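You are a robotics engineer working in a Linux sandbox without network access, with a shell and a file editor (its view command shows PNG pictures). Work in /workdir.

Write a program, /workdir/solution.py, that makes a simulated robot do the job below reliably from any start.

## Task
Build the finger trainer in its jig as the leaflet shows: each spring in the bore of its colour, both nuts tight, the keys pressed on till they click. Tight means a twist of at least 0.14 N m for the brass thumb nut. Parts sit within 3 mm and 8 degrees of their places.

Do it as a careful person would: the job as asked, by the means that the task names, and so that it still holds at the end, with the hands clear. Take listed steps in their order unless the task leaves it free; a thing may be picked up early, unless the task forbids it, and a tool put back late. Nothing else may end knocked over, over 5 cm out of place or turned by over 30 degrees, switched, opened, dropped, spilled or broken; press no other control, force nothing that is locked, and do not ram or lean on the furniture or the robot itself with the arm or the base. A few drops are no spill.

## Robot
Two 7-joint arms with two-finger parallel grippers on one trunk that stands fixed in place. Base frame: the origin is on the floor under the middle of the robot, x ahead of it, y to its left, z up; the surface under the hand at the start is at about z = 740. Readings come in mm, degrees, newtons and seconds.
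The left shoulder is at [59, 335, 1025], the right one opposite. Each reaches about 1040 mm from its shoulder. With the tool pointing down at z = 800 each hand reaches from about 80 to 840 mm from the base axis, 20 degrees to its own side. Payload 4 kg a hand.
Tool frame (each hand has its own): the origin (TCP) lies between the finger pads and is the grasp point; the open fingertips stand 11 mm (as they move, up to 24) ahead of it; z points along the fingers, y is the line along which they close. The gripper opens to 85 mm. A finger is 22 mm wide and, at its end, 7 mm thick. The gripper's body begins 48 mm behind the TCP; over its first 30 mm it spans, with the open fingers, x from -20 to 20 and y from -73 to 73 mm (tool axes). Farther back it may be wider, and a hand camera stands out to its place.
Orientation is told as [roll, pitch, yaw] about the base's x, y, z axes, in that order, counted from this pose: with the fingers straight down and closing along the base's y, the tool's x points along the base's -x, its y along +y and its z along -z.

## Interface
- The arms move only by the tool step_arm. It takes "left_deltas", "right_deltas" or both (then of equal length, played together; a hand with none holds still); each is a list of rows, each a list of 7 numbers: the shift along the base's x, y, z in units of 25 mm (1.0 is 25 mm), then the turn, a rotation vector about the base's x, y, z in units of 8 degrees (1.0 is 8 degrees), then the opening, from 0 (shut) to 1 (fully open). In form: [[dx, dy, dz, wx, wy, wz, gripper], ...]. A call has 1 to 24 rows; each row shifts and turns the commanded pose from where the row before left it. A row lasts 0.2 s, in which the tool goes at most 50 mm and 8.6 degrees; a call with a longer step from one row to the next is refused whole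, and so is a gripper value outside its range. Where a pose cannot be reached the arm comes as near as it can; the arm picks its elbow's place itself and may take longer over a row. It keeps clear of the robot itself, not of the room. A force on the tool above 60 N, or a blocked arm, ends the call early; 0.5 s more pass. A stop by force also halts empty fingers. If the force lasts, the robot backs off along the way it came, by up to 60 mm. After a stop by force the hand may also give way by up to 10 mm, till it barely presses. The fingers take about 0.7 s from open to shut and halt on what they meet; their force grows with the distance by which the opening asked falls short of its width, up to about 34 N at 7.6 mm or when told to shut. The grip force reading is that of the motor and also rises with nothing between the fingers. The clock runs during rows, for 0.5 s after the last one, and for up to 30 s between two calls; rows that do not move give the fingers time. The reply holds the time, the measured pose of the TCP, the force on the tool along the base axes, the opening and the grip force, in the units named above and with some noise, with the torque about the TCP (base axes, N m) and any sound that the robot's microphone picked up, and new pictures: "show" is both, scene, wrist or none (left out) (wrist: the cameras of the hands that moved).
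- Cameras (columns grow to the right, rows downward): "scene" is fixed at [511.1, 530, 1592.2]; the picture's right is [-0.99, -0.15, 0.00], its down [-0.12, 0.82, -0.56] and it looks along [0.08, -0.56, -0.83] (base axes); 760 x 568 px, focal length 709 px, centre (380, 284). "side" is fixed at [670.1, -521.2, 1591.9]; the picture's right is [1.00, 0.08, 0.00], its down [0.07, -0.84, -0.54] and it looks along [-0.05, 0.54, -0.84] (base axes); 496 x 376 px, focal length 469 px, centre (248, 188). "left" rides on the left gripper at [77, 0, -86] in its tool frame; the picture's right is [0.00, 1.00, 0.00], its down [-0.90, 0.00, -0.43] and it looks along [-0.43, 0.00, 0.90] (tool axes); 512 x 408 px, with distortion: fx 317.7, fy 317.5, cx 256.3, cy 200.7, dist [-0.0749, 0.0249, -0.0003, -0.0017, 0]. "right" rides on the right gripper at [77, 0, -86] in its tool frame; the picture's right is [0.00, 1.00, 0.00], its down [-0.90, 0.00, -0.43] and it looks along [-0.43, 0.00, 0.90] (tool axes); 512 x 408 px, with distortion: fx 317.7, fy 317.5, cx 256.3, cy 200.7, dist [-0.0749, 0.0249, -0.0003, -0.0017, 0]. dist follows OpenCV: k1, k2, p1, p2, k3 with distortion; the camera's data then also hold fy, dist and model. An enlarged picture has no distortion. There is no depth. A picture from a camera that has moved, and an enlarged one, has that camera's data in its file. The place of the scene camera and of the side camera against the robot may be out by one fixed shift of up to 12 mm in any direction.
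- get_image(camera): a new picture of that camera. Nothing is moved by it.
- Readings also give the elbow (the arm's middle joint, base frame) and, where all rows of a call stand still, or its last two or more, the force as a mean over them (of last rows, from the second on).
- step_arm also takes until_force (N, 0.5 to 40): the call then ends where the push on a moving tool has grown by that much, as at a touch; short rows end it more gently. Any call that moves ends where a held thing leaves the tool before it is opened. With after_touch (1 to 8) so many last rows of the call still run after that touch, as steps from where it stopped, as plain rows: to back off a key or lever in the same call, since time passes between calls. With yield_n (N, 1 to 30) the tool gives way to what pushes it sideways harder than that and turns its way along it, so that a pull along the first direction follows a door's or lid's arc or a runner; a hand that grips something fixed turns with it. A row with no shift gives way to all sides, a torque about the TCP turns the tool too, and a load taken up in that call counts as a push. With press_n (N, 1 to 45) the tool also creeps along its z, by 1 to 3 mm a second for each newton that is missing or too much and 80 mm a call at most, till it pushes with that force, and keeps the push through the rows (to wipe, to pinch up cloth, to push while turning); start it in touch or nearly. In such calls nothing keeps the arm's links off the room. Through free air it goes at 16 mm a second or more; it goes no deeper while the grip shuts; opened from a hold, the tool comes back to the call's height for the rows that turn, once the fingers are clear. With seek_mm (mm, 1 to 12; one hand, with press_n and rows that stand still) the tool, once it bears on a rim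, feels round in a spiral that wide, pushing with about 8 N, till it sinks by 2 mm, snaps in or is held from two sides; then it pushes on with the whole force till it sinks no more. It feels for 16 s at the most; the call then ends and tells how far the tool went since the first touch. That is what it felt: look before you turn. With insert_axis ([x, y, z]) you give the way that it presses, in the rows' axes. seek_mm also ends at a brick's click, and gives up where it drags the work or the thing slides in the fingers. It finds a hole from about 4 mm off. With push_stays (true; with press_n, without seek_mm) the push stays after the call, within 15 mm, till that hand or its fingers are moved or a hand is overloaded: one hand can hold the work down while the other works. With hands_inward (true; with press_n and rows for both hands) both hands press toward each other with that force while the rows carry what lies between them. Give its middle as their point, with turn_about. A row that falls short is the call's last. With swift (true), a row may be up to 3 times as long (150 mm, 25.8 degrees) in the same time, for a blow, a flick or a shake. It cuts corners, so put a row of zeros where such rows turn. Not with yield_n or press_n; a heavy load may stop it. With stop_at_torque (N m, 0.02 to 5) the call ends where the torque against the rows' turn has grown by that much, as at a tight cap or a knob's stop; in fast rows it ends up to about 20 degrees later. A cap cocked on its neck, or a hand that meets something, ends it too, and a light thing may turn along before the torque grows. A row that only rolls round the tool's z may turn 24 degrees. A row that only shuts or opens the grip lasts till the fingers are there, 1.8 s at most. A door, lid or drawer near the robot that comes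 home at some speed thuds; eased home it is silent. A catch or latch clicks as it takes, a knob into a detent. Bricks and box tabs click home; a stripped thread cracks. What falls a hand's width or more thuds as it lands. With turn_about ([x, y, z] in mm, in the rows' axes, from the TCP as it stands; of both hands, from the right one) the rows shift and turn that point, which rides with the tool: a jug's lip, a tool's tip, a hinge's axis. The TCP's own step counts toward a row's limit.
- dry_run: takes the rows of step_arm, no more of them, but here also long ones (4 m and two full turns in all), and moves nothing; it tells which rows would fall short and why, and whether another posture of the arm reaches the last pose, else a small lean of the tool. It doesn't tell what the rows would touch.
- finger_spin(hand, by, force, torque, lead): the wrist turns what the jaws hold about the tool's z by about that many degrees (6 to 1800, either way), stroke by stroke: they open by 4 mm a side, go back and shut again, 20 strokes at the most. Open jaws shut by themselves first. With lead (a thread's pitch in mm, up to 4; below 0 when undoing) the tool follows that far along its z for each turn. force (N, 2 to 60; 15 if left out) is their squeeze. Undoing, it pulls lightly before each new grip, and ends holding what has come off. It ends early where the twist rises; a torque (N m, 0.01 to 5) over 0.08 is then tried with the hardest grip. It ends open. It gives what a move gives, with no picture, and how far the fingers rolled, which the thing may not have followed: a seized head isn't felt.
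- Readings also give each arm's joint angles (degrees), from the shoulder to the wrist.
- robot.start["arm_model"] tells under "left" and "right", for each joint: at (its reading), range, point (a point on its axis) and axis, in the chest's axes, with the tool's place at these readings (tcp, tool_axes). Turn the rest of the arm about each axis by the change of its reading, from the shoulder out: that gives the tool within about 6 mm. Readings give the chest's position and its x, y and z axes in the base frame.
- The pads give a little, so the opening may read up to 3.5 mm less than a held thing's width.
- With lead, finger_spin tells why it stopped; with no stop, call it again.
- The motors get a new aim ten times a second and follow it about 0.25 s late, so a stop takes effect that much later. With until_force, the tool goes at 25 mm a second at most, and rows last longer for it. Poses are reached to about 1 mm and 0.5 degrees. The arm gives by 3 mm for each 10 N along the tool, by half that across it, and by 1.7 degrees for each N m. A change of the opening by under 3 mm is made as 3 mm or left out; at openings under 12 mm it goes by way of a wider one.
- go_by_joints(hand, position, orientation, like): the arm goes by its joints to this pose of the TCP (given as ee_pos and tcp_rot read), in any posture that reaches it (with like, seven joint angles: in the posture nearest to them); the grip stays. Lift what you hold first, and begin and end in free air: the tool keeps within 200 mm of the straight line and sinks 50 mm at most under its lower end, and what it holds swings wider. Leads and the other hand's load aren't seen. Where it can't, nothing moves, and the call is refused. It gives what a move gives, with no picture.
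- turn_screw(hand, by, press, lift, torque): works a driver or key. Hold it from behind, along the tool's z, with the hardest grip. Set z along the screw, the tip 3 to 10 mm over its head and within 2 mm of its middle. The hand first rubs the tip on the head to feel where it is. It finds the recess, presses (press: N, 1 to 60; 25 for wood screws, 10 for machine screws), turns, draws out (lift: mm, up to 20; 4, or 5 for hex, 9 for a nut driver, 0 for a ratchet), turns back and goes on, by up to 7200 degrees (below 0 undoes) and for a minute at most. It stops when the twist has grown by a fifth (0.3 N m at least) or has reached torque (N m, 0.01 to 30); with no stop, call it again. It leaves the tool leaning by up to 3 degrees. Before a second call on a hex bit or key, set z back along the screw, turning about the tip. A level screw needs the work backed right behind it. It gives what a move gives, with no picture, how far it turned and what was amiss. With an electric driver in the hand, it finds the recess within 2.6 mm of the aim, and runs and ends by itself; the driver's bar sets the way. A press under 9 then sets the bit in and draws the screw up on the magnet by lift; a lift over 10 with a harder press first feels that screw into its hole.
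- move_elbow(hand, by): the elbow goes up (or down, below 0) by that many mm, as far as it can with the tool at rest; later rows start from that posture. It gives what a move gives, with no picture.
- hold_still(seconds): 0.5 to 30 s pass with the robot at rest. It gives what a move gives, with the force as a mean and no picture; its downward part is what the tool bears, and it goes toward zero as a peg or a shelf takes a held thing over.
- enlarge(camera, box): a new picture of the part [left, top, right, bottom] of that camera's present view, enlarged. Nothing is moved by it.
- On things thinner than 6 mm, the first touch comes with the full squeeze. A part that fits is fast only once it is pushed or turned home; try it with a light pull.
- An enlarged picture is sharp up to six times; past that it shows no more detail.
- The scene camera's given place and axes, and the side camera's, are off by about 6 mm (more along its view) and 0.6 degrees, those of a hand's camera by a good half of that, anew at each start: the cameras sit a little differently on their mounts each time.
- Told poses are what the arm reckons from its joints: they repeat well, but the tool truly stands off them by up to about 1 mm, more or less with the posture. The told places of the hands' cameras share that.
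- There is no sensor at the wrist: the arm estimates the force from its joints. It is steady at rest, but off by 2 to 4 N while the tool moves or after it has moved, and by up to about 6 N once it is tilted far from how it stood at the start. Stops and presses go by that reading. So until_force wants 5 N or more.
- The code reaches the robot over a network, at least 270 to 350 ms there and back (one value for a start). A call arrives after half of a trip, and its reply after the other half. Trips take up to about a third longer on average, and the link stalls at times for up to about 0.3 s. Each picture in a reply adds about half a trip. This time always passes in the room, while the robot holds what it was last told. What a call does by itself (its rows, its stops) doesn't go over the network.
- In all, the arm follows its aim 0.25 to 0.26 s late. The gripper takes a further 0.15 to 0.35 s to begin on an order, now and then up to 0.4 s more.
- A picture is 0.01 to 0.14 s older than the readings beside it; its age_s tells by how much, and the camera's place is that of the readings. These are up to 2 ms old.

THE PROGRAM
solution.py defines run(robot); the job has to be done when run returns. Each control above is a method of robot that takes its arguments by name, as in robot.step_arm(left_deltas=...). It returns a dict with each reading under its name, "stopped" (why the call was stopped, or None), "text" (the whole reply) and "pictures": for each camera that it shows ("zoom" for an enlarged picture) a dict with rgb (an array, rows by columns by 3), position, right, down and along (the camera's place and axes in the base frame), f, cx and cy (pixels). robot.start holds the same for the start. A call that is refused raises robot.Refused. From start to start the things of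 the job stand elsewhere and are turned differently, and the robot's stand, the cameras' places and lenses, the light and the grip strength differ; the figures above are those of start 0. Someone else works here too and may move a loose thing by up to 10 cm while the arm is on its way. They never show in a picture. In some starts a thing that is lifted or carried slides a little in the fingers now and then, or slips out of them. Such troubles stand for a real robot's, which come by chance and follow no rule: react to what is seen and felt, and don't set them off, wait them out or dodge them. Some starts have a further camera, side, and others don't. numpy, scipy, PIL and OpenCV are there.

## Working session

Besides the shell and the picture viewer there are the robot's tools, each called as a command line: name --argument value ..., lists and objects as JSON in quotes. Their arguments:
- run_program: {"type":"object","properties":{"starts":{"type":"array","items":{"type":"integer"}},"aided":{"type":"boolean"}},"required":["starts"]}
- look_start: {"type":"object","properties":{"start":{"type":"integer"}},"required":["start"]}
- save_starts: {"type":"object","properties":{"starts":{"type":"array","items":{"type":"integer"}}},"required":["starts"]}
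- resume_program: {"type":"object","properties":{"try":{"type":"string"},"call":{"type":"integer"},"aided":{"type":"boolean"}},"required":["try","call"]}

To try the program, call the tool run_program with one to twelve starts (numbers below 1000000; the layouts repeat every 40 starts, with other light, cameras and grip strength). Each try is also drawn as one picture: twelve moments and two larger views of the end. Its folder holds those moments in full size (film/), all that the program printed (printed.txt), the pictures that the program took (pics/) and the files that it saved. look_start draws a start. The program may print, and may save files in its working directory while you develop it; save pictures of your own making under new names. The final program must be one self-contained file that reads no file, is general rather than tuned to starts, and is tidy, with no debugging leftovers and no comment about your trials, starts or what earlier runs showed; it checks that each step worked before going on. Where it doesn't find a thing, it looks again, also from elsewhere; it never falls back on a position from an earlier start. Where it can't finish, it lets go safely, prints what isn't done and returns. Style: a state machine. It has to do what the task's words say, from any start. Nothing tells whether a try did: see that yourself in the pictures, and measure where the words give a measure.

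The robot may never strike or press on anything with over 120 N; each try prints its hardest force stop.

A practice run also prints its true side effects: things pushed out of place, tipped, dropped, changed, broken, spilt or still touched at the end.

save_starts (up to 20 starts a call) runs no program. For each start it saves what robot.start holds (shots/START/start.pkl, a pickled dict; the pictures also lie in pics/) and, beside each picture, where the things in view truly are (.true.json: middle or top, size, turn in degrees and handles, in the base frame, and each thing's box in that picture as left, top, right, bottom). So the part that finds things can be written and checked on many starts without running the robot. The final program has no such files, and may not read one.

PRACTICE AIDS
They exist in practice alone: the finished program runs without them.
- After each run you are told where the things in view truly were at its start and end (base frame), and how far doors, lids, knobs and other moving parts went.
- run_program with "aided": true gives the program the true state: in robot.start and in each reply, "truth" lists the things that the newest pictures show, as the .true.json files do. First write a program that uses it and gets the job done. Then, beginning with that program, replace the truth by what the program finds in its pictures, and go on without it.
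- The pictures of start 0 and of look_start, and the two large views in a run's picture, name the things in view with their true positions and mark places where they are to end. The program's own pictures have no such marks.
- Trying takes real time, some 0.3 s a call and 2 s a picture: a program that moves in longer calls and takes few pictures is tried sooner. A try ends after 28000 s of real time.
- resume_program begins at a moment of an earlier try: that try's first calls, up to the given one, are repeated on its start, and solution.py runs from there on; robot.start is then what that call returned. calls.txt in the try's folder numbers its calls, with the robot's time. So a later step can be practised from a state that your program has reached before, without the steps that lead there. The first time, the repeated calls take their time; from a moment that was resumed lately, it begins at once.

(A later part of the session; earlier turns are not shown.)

run_program --starts '[1002,1045,1087,1128,1170,1211,1253,1295,1336,1378,1419,1461]' --aided true

```text
start 1002: the program ran to its end; ended at 963 s after 406 calls; force stops 0; side effects: none; picture: runs/052_start1002/film.png
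truly, at the start (base frame, mm): black trainer frame middle [801.0, 72.0, 775.0], turned -121.0 degrees; silver guide plate middle [849.0, -107.0, 755.0], turned -58.0 degrees; yellow spring middle [617.0, 152.0, 776.0], turned -111.0 degrees; white plunger middle [602.0, 264.0, 765.0], turned -111.0 degrees; red spring middle [653.0, 245.0, 776.0], turned -111.0 degrees; white plunger middle [584.0, 218.0, 765.0], turned -111.0 degrees; green spring middle [599.0, 105.0, 776.0], turned -111.0 degrees; white plunger middle [566.0, 171.0, 765.0], turned -111.0 degrees; blue spring middle [635.0, 198.0, 776.0], turned -111.0 degrees; white plunger middle [548.0, 125.0, 765.0], turned -111.0 degrees; teal finger key middle [638.0, -126.0, 747.0], turned -88.0 degrees; teal finger key middle [556.0, -236.0, 747.0], turned -76.0 degrees; teal finger key middle [674.0, -131.0, 747.0], turned -89.0 degrees; teal finger key middle [739.0, -241.0, 747.0], turned -120.0 degrees; brass thumb nut middle [571.0, -192.0, 752.0], turned -75.0 degrees; brass thumb nut middle [729.0, -307.0, 752.0], turned -124.0 degrees
truly, at the end (base frame, mm): black trainer frame middle [700.0, 0.0, 785.0], turned -90.0 degrees; silver guide plate middle [700.0, 0.0, 806.0], turned -90.0 degrees; yellow spring middle [700.0, 33.0, 778.0], turned -110.0 degrees; white plunger middle [700.0, 33.0, 807.0], turned -108.0 degrees; red spring middle [700.0, 11.0, 778.0], turned -109.0 degrees; white plunger middle [700.0, 11.0, 807.0], turned -109.0 degrees; green spring middle [701.0, -11.0, 778.0], turned -109.0 degrees; white plunger middle [701.0, -11.0, 807.0], turned -108.0 degrees; blue spring middle [701.0, -33.0, 778.0], turned -110.0 degrees; white plunger middle [701.0, -33.0, 807.0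], turned -107.0 degrees; teal finger key middle [700.0, 11.0, 827.0], turned -73.0 degrees; teal finger key middle [701.0, -33.0, 827.0], turned -76.0 degrees; teal finger key middle [700.0, 33.0, 827.0], turned -104.0 degrees; teal finger key middle [701.0, -11.0, 827.0], turned -120.0 degrees; brass thumb nut middle [700.0, 66.0, 821.0], turned -84.0 degrees; brass thumb nut middle [701.0, -66.0, 821.0], turned -141.0 degrees
The finger trainer is built.
5:FIND>FIND@113 9:FIND>FIND@194 | sim 963s real 1990s calls 406

start 1045: the program ran to its end; ended at 116 s after 70 calls; force stops 0; side effects: none; picture: runs/052_start1045/film.png
truly, at the start (base frame, mm): black trainer frame middle [829.0, 143.0, 775.0], turned -104.0 degrees; silver guide plate middle [826.0, -163.0, 755.0], turned -73.0 degrees; yellow spring middle [713.0, 270.0, 776.0], turned -67.0 degrees; white plunger middle [624.0, 342.0, 765.0], turned -67.0 degrees; red spring middle [674.0, 363.0, 776.0], turned -67.0 degrees; white plunger middle [644.0, 295.0, 765.0], turned -67.0 degrees; green spring middle [732.0, 224.0, 776.0], turned -67.0 degrees; white plunger middle [663.0, 249.0, 765.0], turned -67.0 degrees; blue spring middle [694.0, 316.0, 776.0], turned -67.0 degrees; white plunger middle [683.0, 203.0, 765.0], turned -67.0 degrees; teal finger key middle [670.0, -165.0, 747.0], turned -88.0 degrees; teal finger key middle [559.0, -188.0, 747.0], turned -93.0 degrees; teal finger key middle [681.0, -236.0, 747.0], turned -56.0 degrees; teal finger key middle [617.0, -151.0, 747.0], turned -55.0 degrees; brass thumb nut middle [568.0, -260.0, 752.0], turned -95.0 degrees; brass thumb nut middle [671.0, -300.0, 752.0], turned -102.0 degrees
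truly, at the end (base frame, mm): black trainer frame middle [701.0, 0.0, 785.0], turned -90.0 degrees; silver guide plate middle [826.0, -163.0, 755.0], turned -73.0 degrees; yellow spring middle [713.0, 270.0, 776.0], turned -67.0 degrees; white plunger middle [624.0, 342.0, 765.0], turned -67.0 degrees; red spring middle [674.0, 363.0, 776.0], turned -67.0 degrees; white plunger middle [644.0, 296.0, 765.0], turned -67.0 degrees; green spring middle [732.0, 224.0, 776.0], turned -67.0 degrees; white plunger middle [663.0, 249.0, 765.0], turned -67.0 degrees; blue spring middle [693.0, 316.0, 776.0], turned -68.0 degrees; white plunger middle [683.0, 203.0, 765.0], turned -67.0 degrees; teal finger key middle [670.0, -165.0, 747.0], turned -88.0 degrees; teal finger key middle [559.0, -188.0, 747.0], turned -93.0 degrees; teal finger key middle [681.0, -236.0, 747.0], turned -56.0 degrees; teal finger key middle [617.0, -151.0, 747.0], turned -55.0 degrees; brass thumb nut middle [568.0, -260.0, 752.0], turned -95.0 degrees; brass thumb nut middle [671.0, -300.0, 752.0], turned -102.0 degrees
Stopped: a move was refused: row 1 steps farther than a row can; nothing moved. Not done: put in the blue spring; put in the green spring; put in the red spring; put in the yellow spring; put a plunger on the blue spring; put a plunger on the green spring; put a plunger on the red spring; put a plunger on the yellow spring; put on the guide plate; put on the nut at the square end; put on the nut at the round end; tighten the nut at the square end; tighten the nut at the round end; press on the key over the yellow spring; press on the key over the red spring; press on the key over the green spring; press on the key over the blue spring
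 | sim 116s real 161s calls 70

start 1087: the program ran to its end; ended at 988 s after 410 calls; force stops 0; side effects: none; picture: runs/052_start1087/film.png
truly, at the start (base frame, mm): black trainer frame middle [847.0, 68.0, 775.0], turned -77.0 degrees; silver guide plate middle [792.0, -164.0, 755.0], turned -106.0 degrees; yellow spring middle [661.0, 226.0, 776.0], turned -103.0 degrees; white plunger middle [630.0, 336.0, 765.0], turned -103.0 degrees; red spring middle [682.0, 324.0, 776.0], turned -103.0 degrees; white plunger middle [619.0, 287.0, 765.0], turned -103.0 degrees; green spring middle [650.0, 177.0, 776.0], turned -103.0 degrees; white plunger middle [608.0, 238.0, 765.0], turned -103.0 degrees; blue spring middle [671.0, 275.0, 776.0], turned -103.0 degrees; white plunger middle [597.0, 189.0, 765.0], turned -103.0 degrees; teal finger key middle [666.0, -175.0, 747.0], turned -85.0 degrees; teal finger key middle [619.0, -251.0, 747.0], turned -116.0 degrees; teal finger key middle [620.0, -168.0, 747.0], turned -96.0 degrees; teal finger key middle [635.0, -130.0, 747.0], turned -74.0 degrees; brass thumb nut middle [551.0, -236.0, 752.0], turned -61.0 degrees; brass thumb nut middle [767.0, -329.0, 752.0], turned -89.0 degrees
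truly, at the end (base frame, mm): black trainer frame middle [700.0, -1.0, 785.0], turned -90.0 degrees; silver guide plate middle [700.0, 0.0, 806.0], turned -90.0 degrees; yellow spring middle [700.0, 32.0, 778.0], turned -103.0 degrees; white plunger middle [699.0, 33.0, 807.0], turned -103.0 degrees; red spring middle [700.0, 10.0, 778.0], turned -102.0 degrees; white plunger middle [700.0, 11.0, 807.0], turned -103.0 degrees; green spring middle [700.0, -12.0, 778.0], turned -103.0 degrees; white plunger middle [700.0, -11.0, 807.0], turned -103.0 degrees; blue spring middle [700.0, -34.0, 778.0], turned -103.0 degrees; white plunger middle [700.0, -33.0, 807.0], turned -104.0 degrees; teal finger key middle [700.0, 11.0, 827.0], turned -100.0 degrees; teal finger key middle [700.0, -33.0, 827.0], turned -116.0 degrees; teal finger key middle [700.0, -11.0, 827.0], turned -96.0 degrees; teal finger key middle [699.0, 33.0, 827.0], turned -74.0 degrees; brass thumb nut middle [700.0, 65.0, 821.0], turned -85.0 degrees; brass thumb nut middle [700.0, -67.0, 821.0], turned -84.0 degrees
The finger trainer is built.
7:FIND>FIND@154 9:FIND>FIND@193 | sim 988s real 2068s calls 410

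start 1128: the program ran to its end; ended at 984 s after 410 calls; force stops 0; side effects: none; picture: runs/052_start1128/film.png
truly, at the start (base frame, mm): black trainer frame middle [802.0, 80.0, 775.0], turned -117.0 degrees; silver guide plate middle [803.0, -109.0, 755.0], turned -107.0 degrees; yellow spring middle [671.0, 221.0, 776.0], turned -94.0 degrees; white plunger middle [625.0, 325.0, 765.0], turned -94.0 degrees; red spring middle [679.0, 321.0, 776.0], turned -94.0 degrees; white plunger middle [621.0, 275.0, 765.0], turned -94.0 degrees; green spring middle [667.0, 171.0, 776.0], turned -94.0 degrees; white plunger middle [617.0, 225.0, 765.0], turned -94.0 degrees; blue spring middle [675.0, 271.0, 776.0], turned -94.0 degrees; white plunger middle [614.0, 175.0, 765.0], turned -94.0 degrees; teal finger key middle [646.0, -100.0, 747.0], turned -118.0 degrees; teal finger key middle [613.0, -195.0, 747.0], turned -93.0 degrees; teal finger key middle [625.0, -59.0, 747.0], turned -72.0 degrees; teal finger key middle [713.0, -221.0, 747.0], turned -93.0 degrees; brass thumb nut middle [771.0, -259.0, 752.0], turned -88.0 degrees; brass thumb nut middle [599.0, -265.0, 752.0], turned -69.0 degrees
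truly, at the end (base frame, mm): black trainer frame middle [700.0, 0.0, 785.0], turned -89.0 degrees; silver guide plate middle [700.0, 0.0, 806.0], turned -89.0 degrees; yellow spring middle [700.0, 33.0, 778.0], turned -95.0 degrees; white plunger middle [700.0, 33.0, 807.0], turned -95.0 degrees; white plunger middle [700.0, 11.0, 807.0], turned -94.0 degrees; green spring middle [700.0, -11.0, 778.0], turned -94.0 degrees; white plunger middle [701.0, -11.0, 807.0], turned -94.0 degrees; blue spring middle [701.0, -33.0, 778.0], turned -94.0 degrees; white plunger middle [701.0, -33.0, 807.0], turned -122.0 degrees; teal finger key middle [700.0, 11.0, 827.0], turned -120.0 degrees; teal finger key middle [701.0, -11.0, 827.0], turned -93.0 degrees; teal finger key middle [700.0, 33.0, 827.0], turned -72.0 degrees; teal finger key middle [701.0, -33.0, 827.0], turned -93.0 degrees; brass thumb nut middle [700.0, 66.0, 821.0], turned -83.0 degrees; brass thumb nut middle [701.0, -66.0, 821.0], turned -85.0 degrees; spring rack middle [646.0, 248.0, 754.0], turned -94.0 degrees
The finger trainer is built.
9:FIND>FIND@189 15:PICK>FIND@326 15:FIND>FIND@328 | sim 984s real 2045s calls 410

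start 1170: the program ran to its end; ended at 990 s after 400 calls; force stops 0; side effects: none; picture: runs/052_start1170/film.png
truly, at the start (base frame, mm): black trainer frame middle [848.0, 148.0, 775.0], turned -89.0 degrees; silver guide plate middle [835.0, -63.0, 755.0], turned -100.0 degrees; yellow spring middle [593.0, 241.0, 776.0], turned -91.0 degrees; white plunger middle [542.0, 343.0, 765.0], turned -91.0 degrees; red spring middle [596.0, 341.0, 776.0], turned -91.0 degrees; white plunger middle [541.0, 293.0, 765.0], turned -91.0 degrees; green spring middle [592.0, 192.0, 776.0], turned -91.0 degrees; white plunger middle [539.0, 243.0, 765.0], turned -91.0 degrees; blue spring middle [595.0, 291.0, 776.0], turned -91.0 degrees; white plunger middle [538.0, 193.0, 765.0], turned -91.0 degrees; teal finger key middle [559.0, -130.0, 747.0], turned -129.0 degrees; teal finger key middle [671.0, -224.0, 747.0], turned -104.0 degrees; teal finger key middle [731.0, -136.0, 747.0], turned -119.0 degrees; teal finger key middle [770.0, -199.0, 747.0], turned -96.0 degrees; brass thumb nut middle [594.0, -267.0, 752.0], turned -76.0 degrees; brass thumb nut middle [613.0, -311.0, 752.0], turned -62.0 degrees
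truly, at the end (base frame, mm): black trainer frame middle [700.0, 0.0, 785.0], turned -90.0 degrees; silver guide plate middle [700.0, -1.0, 806.0], turned -90.0 degrees; yellow spring middle [700.0, 33.0, 778.0], turned -91.0 degrees; white plunger middle [700.0, 33.0, 807.0], turned -92.0 degrees; red spring middle [700.0, 11.0, 778.0], turned -92.0 degrees; white plunger middle [700.0, 11.0, 807.0], turned -91.0 degrees; green spring middle [700.0, -11.0, 778.0], turned -91.0 degrees; white plunger middle [700.0, -12.0, 807.0], turned -89.0 degrees; blue spring middle [701.0, -33.0, 778.0], turned -91.0 degrees; white plunger middle [701.0, -33.0, 807.0], turned -90.0 degrees; teal finger key middle [700.0, 11.0, 827.0], turned -129.0 degrees; teal finger key middle [700.0, -33.0, 827.0], turned -103.0 degrees; teal finger key middle [700.0, 33.0, 827.0], turned -119.0 degrees; teal finger key middle [700.0, -12.0, 827.0], turned -81.0 degrees; brass thumb nut middle [700.0, 65.0, 821.0], turned -114.0 degrees; brass thumb nut middle [701.0, -66.0, 821.0], turned -85.0 degrees
The finger trainer is built.
 | sim 989s real 2061s calls 400

start 1211: the program ran to its end; ended at 992 s after 412 calls; force stops 0; side effects: none; picture: runs/052_start1211/film.png
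truly, at the start (base frame, mm): black trainer frame middle [780.0, 163.0, 775.0], turned -65.0 degrees; silver guide plate middle [798.0, -125.0, 755.0], turned -92.0 degrees; yellow spring middle [606.0, 196.0, 776.0], turned -117.0 degrees; white plunger middle [602.0, 310.0, 765.0], turned -117.0 degrees; red spring middle [651.0, 285.0, 776.0], turned -117.0 degrees; white plunger middle [580.0, 265.0, 765.0], turned -117.0 degrees; green spring middle [584.0, 151.0, 776.0], turned -117.0 degrees; white plunger middle [558.0, 220.0, 765.0], turned -117.0 degrees; blue spring middle [628.0, 241.0, 776.0], turned -117.0 degrees; white plunger middle [535.0, 175.0, 765.0], turned -117.0 degrees; teal finger key middle [646.0, -135.0, 747.0], turned -108.0 degrees; teal finger key middle [629.0, -263.0, 747.0], turned -90.0 degrees; teal finger key middle [738.0, -167.0, 747.0], turned -59.0 degrees; teal finger key middle [746.0, -233.0, 747.0], turned -129.0 degrees; brass thumb nut middle [615.0, -182.0, 752.0], turned -77.0 degrees; brass thumb nut middle [593.0, -314.0, 752.0], turned -121.0 degrees
truly, at the end (base frame, mm): black trainer frame middle [700.0, 0.0, 785.0], turned -91.0 degrees; silver guide plate middle [700.0, 1.0, 806.0], turned -91.0 degrees; yellow spring middle [700.0, 34.0, 778.0], turned -118.0 degrees; white plunger middle [701.0, 34.0, 807.0], turned -119.0 degrees; red spring middle [700.0, 12.0, 778.0], turned -117.0 degrees; white plunger middle [700.0, 12.0, 807.0], turned -118.0 degrees; green spring middle [700.0, -10.0, 778.0], turned -118.0 degrees; white plunger middle [700.0, -10.0, 807.0], turned -120.0 degrees; blue spring middle [700.0, -33.0, 778.0], turned -117.0 degrees; white plunger middle [700.0, -32.0, 807.0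], turned -119.0 degrees; teal finger key middle [701.0, 34.0, 827.0], turned -108.0 degrees; teal finger key middle [700.0, -32.0, 827.0], turned -90.0 degrees; teal finger key middle [700.0, 12.0, 827.0], turned -60.0 degrees; teal finger key middle [700.0, -10.0, 827.0], turned -129.0 degrees; brass thumb nut middle [701.0, 66.0, 821.0], turned -81.0 degrees; brass thumb nut middle [699.0, -66.0, 821.0], turned -126.0 degrees
The finger trainer is built.
5:FIND>FIND@114 9:FIND>FIND@193 9:SURVEY>FIND@204 | sim 992s real 2117s calls 412

start 1253: the program ran to its end; ended at 1027 s after 430 calls; force stops 0; side effects: none; picture: runs/052_start1253/film.png
truly, at the start (base frame, mm): black trainer frame middle [812.0, 63.0, 775.0], turned -96.0 degrees; silver guide plate middle [812.0, -116.0, 755.0], turned -86.0 degrees; yellow spring middle [618.0, 116.0, 776.0], turned -92.0 degrees; white plunger middle [568.0, 218.0, 765.0], turned -92.0 degrees; red spring middle [622.0, 216.0, 776.0], turned -92.0 degrees; white plunger middle [566.0, 168.0, 765.0], turned -92.0 degrees; green spring middle [616.0, 66.0, 776.0], turned -92.0 degrees; white plunger middle [564.0, 119.0, 765.0], turned -92.0 degrees; blue spring middle [620.0, 166.0, 776.0], turned -92.0 degrees; white plunger middle [562.0, 69.0, 765.0], turned -92.0 degrees; teal finger key middle [592.0, -71.0, 747.0], turned -63.0 degrees; teal finger key middle [622.0, -163.0, 747.0], turned -74.0 degrees; teal finger key middle [712.0, -169.0, 747.0], turned -105.0 degrees; teal finger key middle [697.0, -221.0, 747.0], turned -92.0 degrees; brass thumb nut middle [626.0, -322.0, 752.0], turned -101.0 degrees; brass thumb nut middle [611.0, -228.0, 752.0], turned -67.0 degrees
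truly, at the end (base frame, mm): black trainer frame middle [700.0, -1.0, 785.0], turned -90.0 degrees; silver guide plate middle [700.0, -1.0, 806.0], turned -90.0 degrees; yellow spring middle [700.0, 32.0, 778.0], turned -92.0 degrees; white plunger middle [700.0, 32.0, 807.0], turned -94.0 degrees; red spring middle [700.0, 10.0, 778.0], turned -92.0 degrees; white plunger middle [700.0, 10.0, 807.0], turned -92.0 degrees; green spring middle [700.0, -12.0, 778.0], turned -92.0 degrees; white plunger middle [701.0, -12.0, 807.0], turned -92.0 degrees; blue spring middle [700.0, -34.0, 778.0], turned -92.0 degrees; white plunger middle [701.0, -34.0, 807.0], turned -93.0 degrees; teal finger key middle [700.0, 32.0, 827.0], turned -63.0 degrees; teal finger key middle [701.0, -12.0, 827.0], turned -74.0 degrees; teal finger key middle [700.0, 10.0, 827.0], turned -105.0 degrees; teal finger key middle [701.0, -34.0, 827.0], turned -76.0 degrees; brass thumb nut middle [701.0, -67.0, 821.0], turned -121.0 degrees; brass thumb nut middle [700.0, 65.0, 821.0], turned -87.0 degrees
The finger trainer is built.
17:PICK>FIND@399 17:FIND>FIND@401 | sim 1027s real 2057s calls 430

start 1295: the program ran to its end; ended at 994 s after 420 calls; force stops 0; side effects: none; picture: runs/052_start1295/film.png
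truly, at the start (base frame, mm): black trainer frame middle [803.0, 112.0, 775.0], turned -86.0 degrees; silver guide plate middle [800.0, -84.0, 755.0], turned -88.0 degrees; yellow spring middle [687.0, 242.0, 776.0], turned -59.0 degrees; white plunger middle [590.0, 300.0, 765.0], turned -59.0 degrees; red spring middle [636.0, 328.0, 776.0], turned -59.0 degrees; white plunger middle [615.0, 257.0, 765.0], turned -59.0 degrees; green spring middle [712.0, 199.0, 776.0], turned -59.0 degrees; white plunger middle [640.0, 214.0, 765.0], turned -59.0 degrees; blue spring middle [661.0, 285.0, 776.0], turned -59.0 degrees; white plunger middle [666.0, 171.0, 765.0], turned -59.0 degrees; teal finger key middle [540.0, -111.0, 747.0], turned -92.0 degrees; teal finger key middle [756.0, -292.0, 747.0], turned -65.0 degrees; teal finger key middle [718.0, -181.0, 747.0], turned -109.0 degrees; teal finger key middle [733.0, -243.0, 747.0], turned -121.0 degrees; brass thumb nut middle [549.0, -215.0, 752.0], turned -71.0 degrees; brass thumb nut middle [603.0, -187.0, 752.0], turned -105.0 degrees
truly, at the end (base frame, mm): black trainer frame middle [700.0, -1.0, 785.0], turned -90.0 degrees; silver guide plate middle [700.0, 0.0, 806.0], turned -90.0 degrees; yellow spring middle [700.0, 33.0, 778.0], turned -59.0 degrees; white plunger middle [699.0, 33.0, 807.0], turned -27.0 degrees; red spring middle [700.0, 11.0, 778.0], turned -60.0 degrees; white plunger middle [700.0, 11.0, 807.0], turned -60.0 degrees; green spring middle [700.0, -11.0, 778.0], turned -57.0 degrees; white plunger middle [700.0, -11.0, 807.0], turned -52.0 degrees; blue spring middle [700.0, -33.0, 778.0], turned -60.0 degrees; white plunger middle [701.0, -33.0, 807.0], turned -60.0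 degrees; teal finger key middle [700.0, 11.0, 827.0], turned -92.0 degrees; teal finger key middle [700.0, -11.0, 827.0], turned -64.0 degrees; teal finger key middle [699.0, 33.0, 827.0], turned -108.0 degrees; teal finger key middle [701.0, -33.0, 827.0], turned -120.0 degrees; brass thumb nut middle [700.0, -67.0, 821.0], turned -86.0 degrees; brass thumb nut middle [700.0, 65.0, 821.0], turned -130.0 degrees
The finger trainer is built.
16:PICK>FIND@363 16:FIND>FIND@365 | sim 994s real 2022s calls 420

start 1336: the program ran to its end; ended at 983 s after 412 calls; force stops 0; side effects: none; picture: runs/052_start1336/film.png
truly, at the start (base frame, mm): black trainer frame middle [798.0, 120.0, 775.0], turned -71.0 degrees; silver guide plate middle [792.0, -187.0, 755.0], turned -79.0 degrees; yellow spring middle [694.0, 272.0, 776.0], turned -91.0 degrees; white plunger middle [642.0, 373.0, 765.0], turned -91.0 degrees; red spring middle [696.0, 372.0, 776.0], turned -91.0 degrees; white plunger middle [641.0, 323.0, 765.0], turned -91.0 degrees; green spring middle [693.0, 222.0, 776.0], turned -91.0 degrees; white plunger middle [640.0, 273.0, 765.0], turned -91.0 degrees; blue spring middle [695.0, 322.0, 776.0], turned -91.0 degrees; white plunger middle [639.0, 223.0, 765.0], turned -91.0 degrees; teal finger key middle [670.0, -187.0, 747.0], turned -63.0 degrees; teal finger key middle [572.0, -141.0, 747.0], turned -101.0 degrees; teal finger key middle [650.0, -99.0, 747.0], turned -65.0 degrees; teal finger key middle [695.0, -253.0, 747.0], turned -61.0 degrees; brass thumb nut middle [535.0, -259.0, 752.0], turned -56.0 degrees; brass thumb nut middle [720.0, -346.0, 752.0], turned -64.0 degrees
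truly, at the end (base frame, mm): black trainer frame middle [700.0, 0.0, 785.0], turned -90.0 degrees; silver guide plate middle [700.0, 0.0, 806.0], turned -90.0 degrees; yellow spring middle [700.0, 33.0, 778.0], turned -90.0 degrees; white plunger middle [700.0, 34.0, 807.0], turned -90.0 degrees; white plunger middle [700.0, 11.0, 807.0], turned -90.0 degrees; green spring middle [700.0, -11.0, 778.0], turned -90.0 degrees; white plunger middle [701.0, -11.0, 807.0], turned -89.0 degrees; blue spring middle [701.0, -33.0, 778.0], turned -90.0 degrees; white plunger middle [701.0, -32.0, 807.0], turned -90.0 degrees; teal finger key middle [700.0, 34.0, 827.0], turned -63.0 degrees; teal finger key middle [700.0, 11.0, 827.0], turned -101.0 degrees; teal finger key middle [701.0, -33.0, 827.0], turned 25.0 degrees; teal finger key middle [700.0, -10.0, 827.0], turned -61.0 degrees; brass thumb nut middle [700.0, 66.0, 821.0], turned -74.0 degrees; brass thumb nut middle [701.0, -66.0, 821.0], turned -84.0 degrees; spring rack middle [667.0, 298.0, 754.0], turned -91.0 degrees
The finger trainer is built.
6:FIND>FIND@146 7:FIND>FIND@170 | sim 983s real 2029s calls 412

start 1378: the program ran to its end; ended at 972 s after 406 calls; force stops 0; side effects: none; picture: runs/052_start1378/film.png
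truly, at the start (base frame, mm): black trainer frame middle [810.0, 150.0, 775.0], turned -85.0 degrees; silver guide plate middle [792.0, -65.0, 755.0], turned -111.0 degrees; yellow spring middle [632.0, 194.0, 776.0], turned -113.0 degrees; white plunger middle [622.0, 307.0, 765.0], turned -113.0 degrees; red spring middle [671.0, 286.0, 776.0], turned -113.0 degrees; white plunger middle [602.0, 261.0, 765.0], turned -113.0 degrees; green spring middle [612.0, 148.0, 776.0], turned -113.0 degrees; white plunger middle [582.0, 215.0, 765.0], turned -113.0 degrees; blue spring middle [652.0, 240.0, 776.0], turned -113.0 degrees; white plunger middle [562.0, 169.0, 765.0], turned -113.0 degrees; teal finger key middle [702.0, -143.0, 747.0], turned -54.0 degrees; teal finger key middle [542.0, -212.0, 747.0], turned -93.0 degrees; teal finger key middle [636.0, -56.0, 747.0], turned -98.0 degrees; teal finger key middle [728.0, -283.0, 747.0], turned -86.0 degrees; brass thumb nut middle [555.0, -255.0, 752.0], turned -113.0 degrees; brass thumb nut middle [647.0, -336.0, 752.0], turned -64.0 degrees
truly, at the end (base frame, mm): black trainer frame middle [700.0, 0.0, 785.0], turned -90.0 degrees; silver guide plate middle [700.0, 0.0, 806.0], turned -90.0 degrees; yellow spring middle [700.0, 33.0, 778.0], turned -113.0 degrees; white plunger middle [701.0, 33.0, 807.0], turned -113.0 degrees; red spring middle [700.0, 11.0, 778.0], turned -113.0 degrees; white plunger middle [701.0, -33.0, 807.0], turned -113.0 degrees; green spring middle [701.0, -11.0, 778.0], turned -112.0 degrees; white plunger middle [701.0, 11.0, 807.0], turned -113.0 degrees; blue spring middle [701.0, -33.0, 778.0], turned -111.0 degrees; white plunger middle [701.0, -11.0, 807.0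], turned -114.0 degrees; teal finger key middle [701.0, 11.0, 827.0], turned -54.0 degrees; teal finger key middle [701.0, -11.0, 827.0], turned -93.0 degrees; teal finger key middle [701.0, 33.0, 827.0], turned -38.0 degrees; teal finger key middle [701.0, -33.0, 827.0], turned -86.0 degrees; brass thumb nut middle [700.0, 66.0, 821.0], turned -130.0 degrees; brass thumb nut middle [701.0, -66.0, 821.0], turned -86.0 degrees
The finger trainer is built.
5:FIND>FIND@120 5:FIND>FIND@122 | sim 972s real 2048s calls 406

start 1419: the program ran to its end; ended at 1016 s after 412 calls; force stops 0; side effects: none; picture: runs/052_start1419/film.png
truly, at the start (base frame, mm): black trainer frame middle [812.0, 76.0, 775.0], turned -97.0 degrees; silver guide plate middle [828.0, -158.0, 755.0], turned -96.0 degrees; yellow spring middle [632.0, 275.0, 776.0], turned -67.0 degrees; white plunger middle [543.0, 346.0, 765.0], turned -67.0 degrees; red spring middle [593.0, 367.0, 776.0], turned -67.0 degrees; white plunger middle [563.0, 299.0, 765.0], turned -67.0 degrees; green spring middle [652.0, 229.0, 776.0], turned -67.0 degrees; white plunger middle [583.0, 253.0, 765.0], turned -67.0 degrees; blue spring middle [613.0, 321.0, 776.0], turned -67.0 degrees; white plunger middle [602.0, 207.0, 765.0], turned -67.0 degrees; teal finger key middle [574.0, -88.0, 747.0], turned -64.0 degrees; teal finger key middle [631.0, -278.0, 747.0], turned -63.0 degrees; teal finger key middle [706.0, -174.0, 747.0], turned -127.0 degrees; teal finger key middle [614.0, -126.0, 747.0], turned -65.0 degrees; brass thumb nut middle [788.0, -313.0, 752.0], turned -68.0 degrees; brass thumb nut middle [706.0, -308.0, 752.0], turned -67.0 degrees
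truly, at the end (base frame, mm): black trainer frame middle [700.0, -1.0, 785.0], turned -90.0 degrees; silver guide plate middle [700.0, 0.0, 806.0], turned -90.0 degrees; yellow spring middle [699.0, 33.0, 778.0], turned -68.0 degrees; white plunger middle [699.0, 33.0, 807.0], turned -69.0 degrees; red spring middle [700.0, 10.0, 778.0], turned -67.0 degrees; white plunger middle [700.0, 11.0, 807.0], turned -67.0 degrees; green spring middle [700.0, -12.0, 778.0], turned -70.0 degrees; white plunger middle [701.0, -11.0, 807.0], turned -68.0 degrees; blue spring middle [700.0, -34.0, 778.0], turned -67.0 degrees; white plunger middle [700.0, -34.0, 807.0], turned -67.0 degrees; teal finger key middle [700.0, 11.0, 827.0], turned -65.0 degrees; teal finger key middle [700.0, -34.0, 827.0], turned -63.0 degrees; teal finger key middle [701.0, -11.0, 827.0], turned -121.0 degrees; teal finger key middle [699.0, 33.0, 827.0], turned -65.0 degrees; brass thumb nut middle [700.0, -67.0, 821.0], turned -77.0 degrees; brass thumb nut middle [700.0, 65.0, 821.0], turned -87.0 degrees
The finger trainer is built.
5:FIND>FIND@134 | sim 1016s real 2017s calls 412

start 1461: the program ran to its end; ended at 1012 s after 422 calls; force stops 0; side effects: none; picture: runs/052_start1461/film.png
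truly, at the start (base frame, mm): black trainer frame middle [801.0, 94.0, 775.0], turned -61.0 degrees; silver guide plate middle [810.0, -159.0, 755.0], turned -91.0 degrees; yellow spring middle [667.0, 286.0, 776.0], turned -69.0 degrees; white plunger middle [581.0, 360.0, 765.0], turned -69.0 degrees; red spring middle [631.0, 379.0, 776.0], turned -69.0 degrees; white plunger middle [599.0, 313.0, 765.0], turned -69.0 degrees; green spring middle [685.0, 239.0, 776.0], turned -69.0 degrees; white plunger middle [617.0, 266.0, 765.0], turned -69.0 degrees; blue spring middle [649.0, 333.0, 776.0], turned -69.0 degrees; white plunger middle [635.0, 220.0, 765.0], turned -69.0 degrees; teal finger key middle [563.0, -139.0, 747.0], turned -96.0 degrees; teal finger key middle [599.0, -150.0, 747.0], turned -96.0 degrees; teal finger key middle [749.0, -176.0, 747.0], turned -110.0 degrees; teal finger key middle [697.0, -281.0, 747.0], turned -73.0 degrees; brass thumb nut middle [688.0, -348.0, 752.0], turned -107.0 degrees; brass thumb nut middle [595.0, -303.0, 752.0], turned -111.0 degrees
truly, at the end (base frame, mm): black trainer frame middle [700.0, 0.0, 785.0], turned -90.0 degrees; silver guide plate middle [700.0, 0.0, 806.0], turned -90.0 degrees; yellow spring middle [700.0, 33.0, 778.0], turned -70.0 degrees; white plunger middle [700.0, 33.0, 807.0], turned -71.0 degrees; red spring middle [700.0, 11.0, 778.0], turned -73.0 degrees; white plunger middle [701.0, 11.0, 807.0], turned -72.0 degrees; green spring middle [700.0, -11.0, 778.0], turned -68.0 degrees; white plunger middle [701.0, -33.0, 807.0], turned -68.0 degrees; blue spring middle [701.0, -33.0, 778.0], turned -67.0 degrees; white plunger middle [701.0, -11.0, 807.0], turned -69.0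 degrees; teal finger key middle [701.0, -11.0, 827.0], turned -96.0 degrees; teal finger key middle [700.0, 33.0, 827.0], turned -126.0 degrees; teal finger key middle [701.0, 11.0, 827.0], turned -110.0 degrees; teal finger key middle [701.0, -33.0, 827.0], turned -74.0 degrees; brass thumb nut middle [701.0, -66.0, 821.0], turned -130.0 degrees; brass thumb nut middle [700.0, 66.0, 821.0], turned -131.0 degrees
The finger trainer is built.
7:FIND>FIND@170 11:PICK>FIND@255 11:FIND>FIND@257 | sim 1012s real 2121s calls 422
```

```bash
cd /workdir; cat src/[a-y]_*.py > solution.py; grep -n "blue spring" runs/052_start1045/trace.txt | head -3; sed -n '/^FIND \[put in the blue/,$p' runs/052_start1045/trace.txt | cut -c1-300
```

```text
53:FIND [put in the blue spring] call 36 t=58
54:SEARCH [put in the blue spring] call 36 t=58
57:FIND [put in the blue spring] call 39 t=66
FIND [put in the blue spring] call 36 t=58
SEARCH [put in the blue spring] call 36 t=58
  #37 62.4 l  14x [-171.1  274.3   75. ]  -> [480.7, 341.9, 949.1] [-0.1, 18.3, 89.9] F[1.2, 0.0, 1.4] w29.9  
  #38 65.5 r  10x [208.3 223.2   9.4]  -> [687.5, -116.3, 958.5] [0.1, 17.8, -89.9] F[-0.7, -1.4, -2.3] w22.0  
FIND [put in the blue spring] call 39 t=66
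SEARCH [put in the blue spring] call 39 t=66
  #40 68.5 r  7x [   0.1 -170.1    0.2]  -> [687.1, -287.6, 958.2] [0.1, 17.8, -89.9] F[-0.3, -0.1, 1.4] w22.0  
FIND [put in the blue spring] call 41 t=68
SEARCH [put in the blue spring] call 41 t=68
  #42 71.4 r  6x [   0.2 -169.9    0.3]  -> [687.1, -457.3, 959.2] [0.1, 17.8, -89.9] F[0.6, -0.7, -2.3] w22.0  
FIND [put in the blue spring] call 43 t=71
SEARCH [put in the blue spring] call 43 t=71
  #44 74.9 r  9x [-207.8  117.    -9.5]  -> [479.7, -340.6, 949.8] [0.2, 17.8, -89.9] F[0.9, -0.5, -1.8] w22.0  
  #45 77.9 l  10x [ 209.6 -220.5   14. ]  -> [690.2, 121.3, 963.6] [0.0, 18.2, 90.0] F[1.5, 0.2, 0.2] w29.9  
FIND [put in the blue spring] call 46 t=78
SEARCH [put in the blue spring] call 46 t=78
  #47 81.7 l  11x [  0.1 339.9   0.1]  -> [690.5, 461.4, 963.1] [-0.1, 18.2, 89.9] F[1.2, -1.1, -0.8] w29.9  
FIND [put in the blue spring] call 48 t=82
  #49 84.2 l  4x [  2.5 -59.1 -39.8]  -> [692.8, 402.5, 923.5] [-0.1, 18.1, 89.9] F[0.4, -0.8, -0.9] w29.9  
    fit17 pic22 spring_outline [692.25 317.47 755.9 ] yaw -0.0 lean [ 0. -0.] q0.73 marks 1.00
    plan None [692.25 317.47 755.9 ] yaw 90.0 lean [ 0. -0.] tilt 0 rest None w 12.7 30 crowd 0.0 left [ 90. -18.   0.] flip 180 stretch 641 cpu 0.2
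PICK [put in the blue spring] call 51 t=84
  #52 87.7 l  6x [  0.6 -76.9 -82.5]  -> [693.4, 325.3, 840.9] [-0.1, 18.1, 89.9] F[0.9, -1.1, 1.9] w29.9  
    fit18 pic23 spring_outline [692.22 317.55 756.03] yaw 90.0 lean [0. 0.] q0.87 marks 1.00
  #54 91.0 l  8x [ -0.3  -1.5 -31.7] {'until_force': 8} -> [693.2, 323.7, 809.2] [-0.1, 18.1, 89.9] F[1.6, 0.3, 0.3] w29.9  
  #55 93.2 l  1x [0. 0. 0.]  -> [693.1, 323.6, 809.0] [-0.1, 18.1, 89.9] F[1.6, 0.3, 0.4] w13.3  
  #56 94.7 l  3x [ 0.  0. 32.]  -> [692.7, 323.6, 841.9] [-0.1, 18.1, 89.9] F[0.7, -1.4, -0.3] w13.3  
    TRUTH [([693.0, 316.0, 809.0], -67.0, 1)]
AIM [put in the blue spring] call 56 t=95
  #57 97.0 l  7x [   4.  -200.8   19.4]  -> [697.6, 123.2, 861.4] [-0.2, 18.0, 90.0] F[-0.2, -0.3, 0.1] w13.3  
  #58 98.7 l  7x [   2.7 -141.8   25.7]  -> [700.0, 49.2, 886.8] [0.1, 18.1, 90.5] F[1.1, -0.1, 0.9] w13.3  left hand out of reach, approached as far as the arm can: row 4 (row 4: joint 1 at its end (1 is at the shoulder); short by 11.0 mm and 0.0 degrees)
    fit19 pic24 spring_outline [698.89  42.21 833.92] yaw 90.5 lean [-0.2 -0.6] q0.76
    hold change [ 0.57 -0.29  0.13] [ 0.22 -0.54  0.07]
    fit20 pic25 bore_outline [699.8  -31.8  749.74] yaw -89.8 lean [-0. -0.] q1.00
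    TRUTH [([700.0, 42.0, 854.0], -67.0, 1)]
INSERT [put in the blue spring] call 60 t=99
  #61 101.2 l  3x [  1.  -74.  -35.3]  -> [699.6, 47.4, 886.0] [0.1, 18.1, 90.4] F[0.8, 0.0, 0.4] w13.3  left hand out of reach, approached as far as the arm can: row 1 (row 1: joint 1 at its end (1 is at the shoulder); short by 26.0 mm and 0.0 degrees)
  #62 102.6 l  8x [  1.4 -72.2 -46.5]  -> [699.6, 46.1, 885.3] [0.1, 18.1, 90.5] F[0.4, 0.1, 1.5] w13.3  left hand out of reach, approached as far as the arm can: row 1 (row 1: joint 1 at its end (1 is at the shoulder); short by 11.0 mm and 0.0 degrees)
  REFUSED step_arm row 1 steps farther than a row can; nothing moved
GIVE_UP [put in the blue spring] call 63 t=103
  #64 106.5 l  13x [ -6.2 278.5 -44.5]  -> [693.6, 324.2, 840.8] [-0.1, 18.6, 89.9] F[-1.2, -0.3, -0.5] w13.3  
    fit21 pic26 spring_outline [692.49 317.27 788.71] yaw 90.0 lean [-0.6  0.6] q0.89
    hold change [-0.03  0.23 -0.67] [0.21 0.71 0.07]
  #66 108.2 l  1x [  0.2  -0.3 -26.6]  -> [693.5, 324.6, 814.7] [0.2, 18.3, 90.0] F[-0.4, -1.3, 0.1] w13.3  
  #67 110.2 l  4x [ 0.1 -0.2 -9.2] {'until_force': 6} -> [694.0, 323.8, 808.6] [0.2, 18.2, 89.9] F[-0.6, -1.4, 0.2] w13.3 stopped in row 4 (left hand): the force on the tool changed by as much as was asked 
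  #68 111.7 l  1x [0. 0. 0.]  -> [693.0, 323.9, 808.9] [0.2, 18.2, 89.9] F[-0.5, -1.7, -0.3] w26.3  
  #69 113.2 l  3x [ 0.  0. 32.]  -> [693.3, 323.9, 841.2] [0.2, 18.2, 89.9] F[-0.4, -0.3, -1.1] w26.3  
FINISH [put in the blue spring] call 69 t=113
  #70 116.0 l  10x [-212.    15.9  109.3]  -> [480.9, 340.5, 950.2] [0.0, 17.9, 89.9] F[1.2, -1.0, 1.0] w26.3  
```

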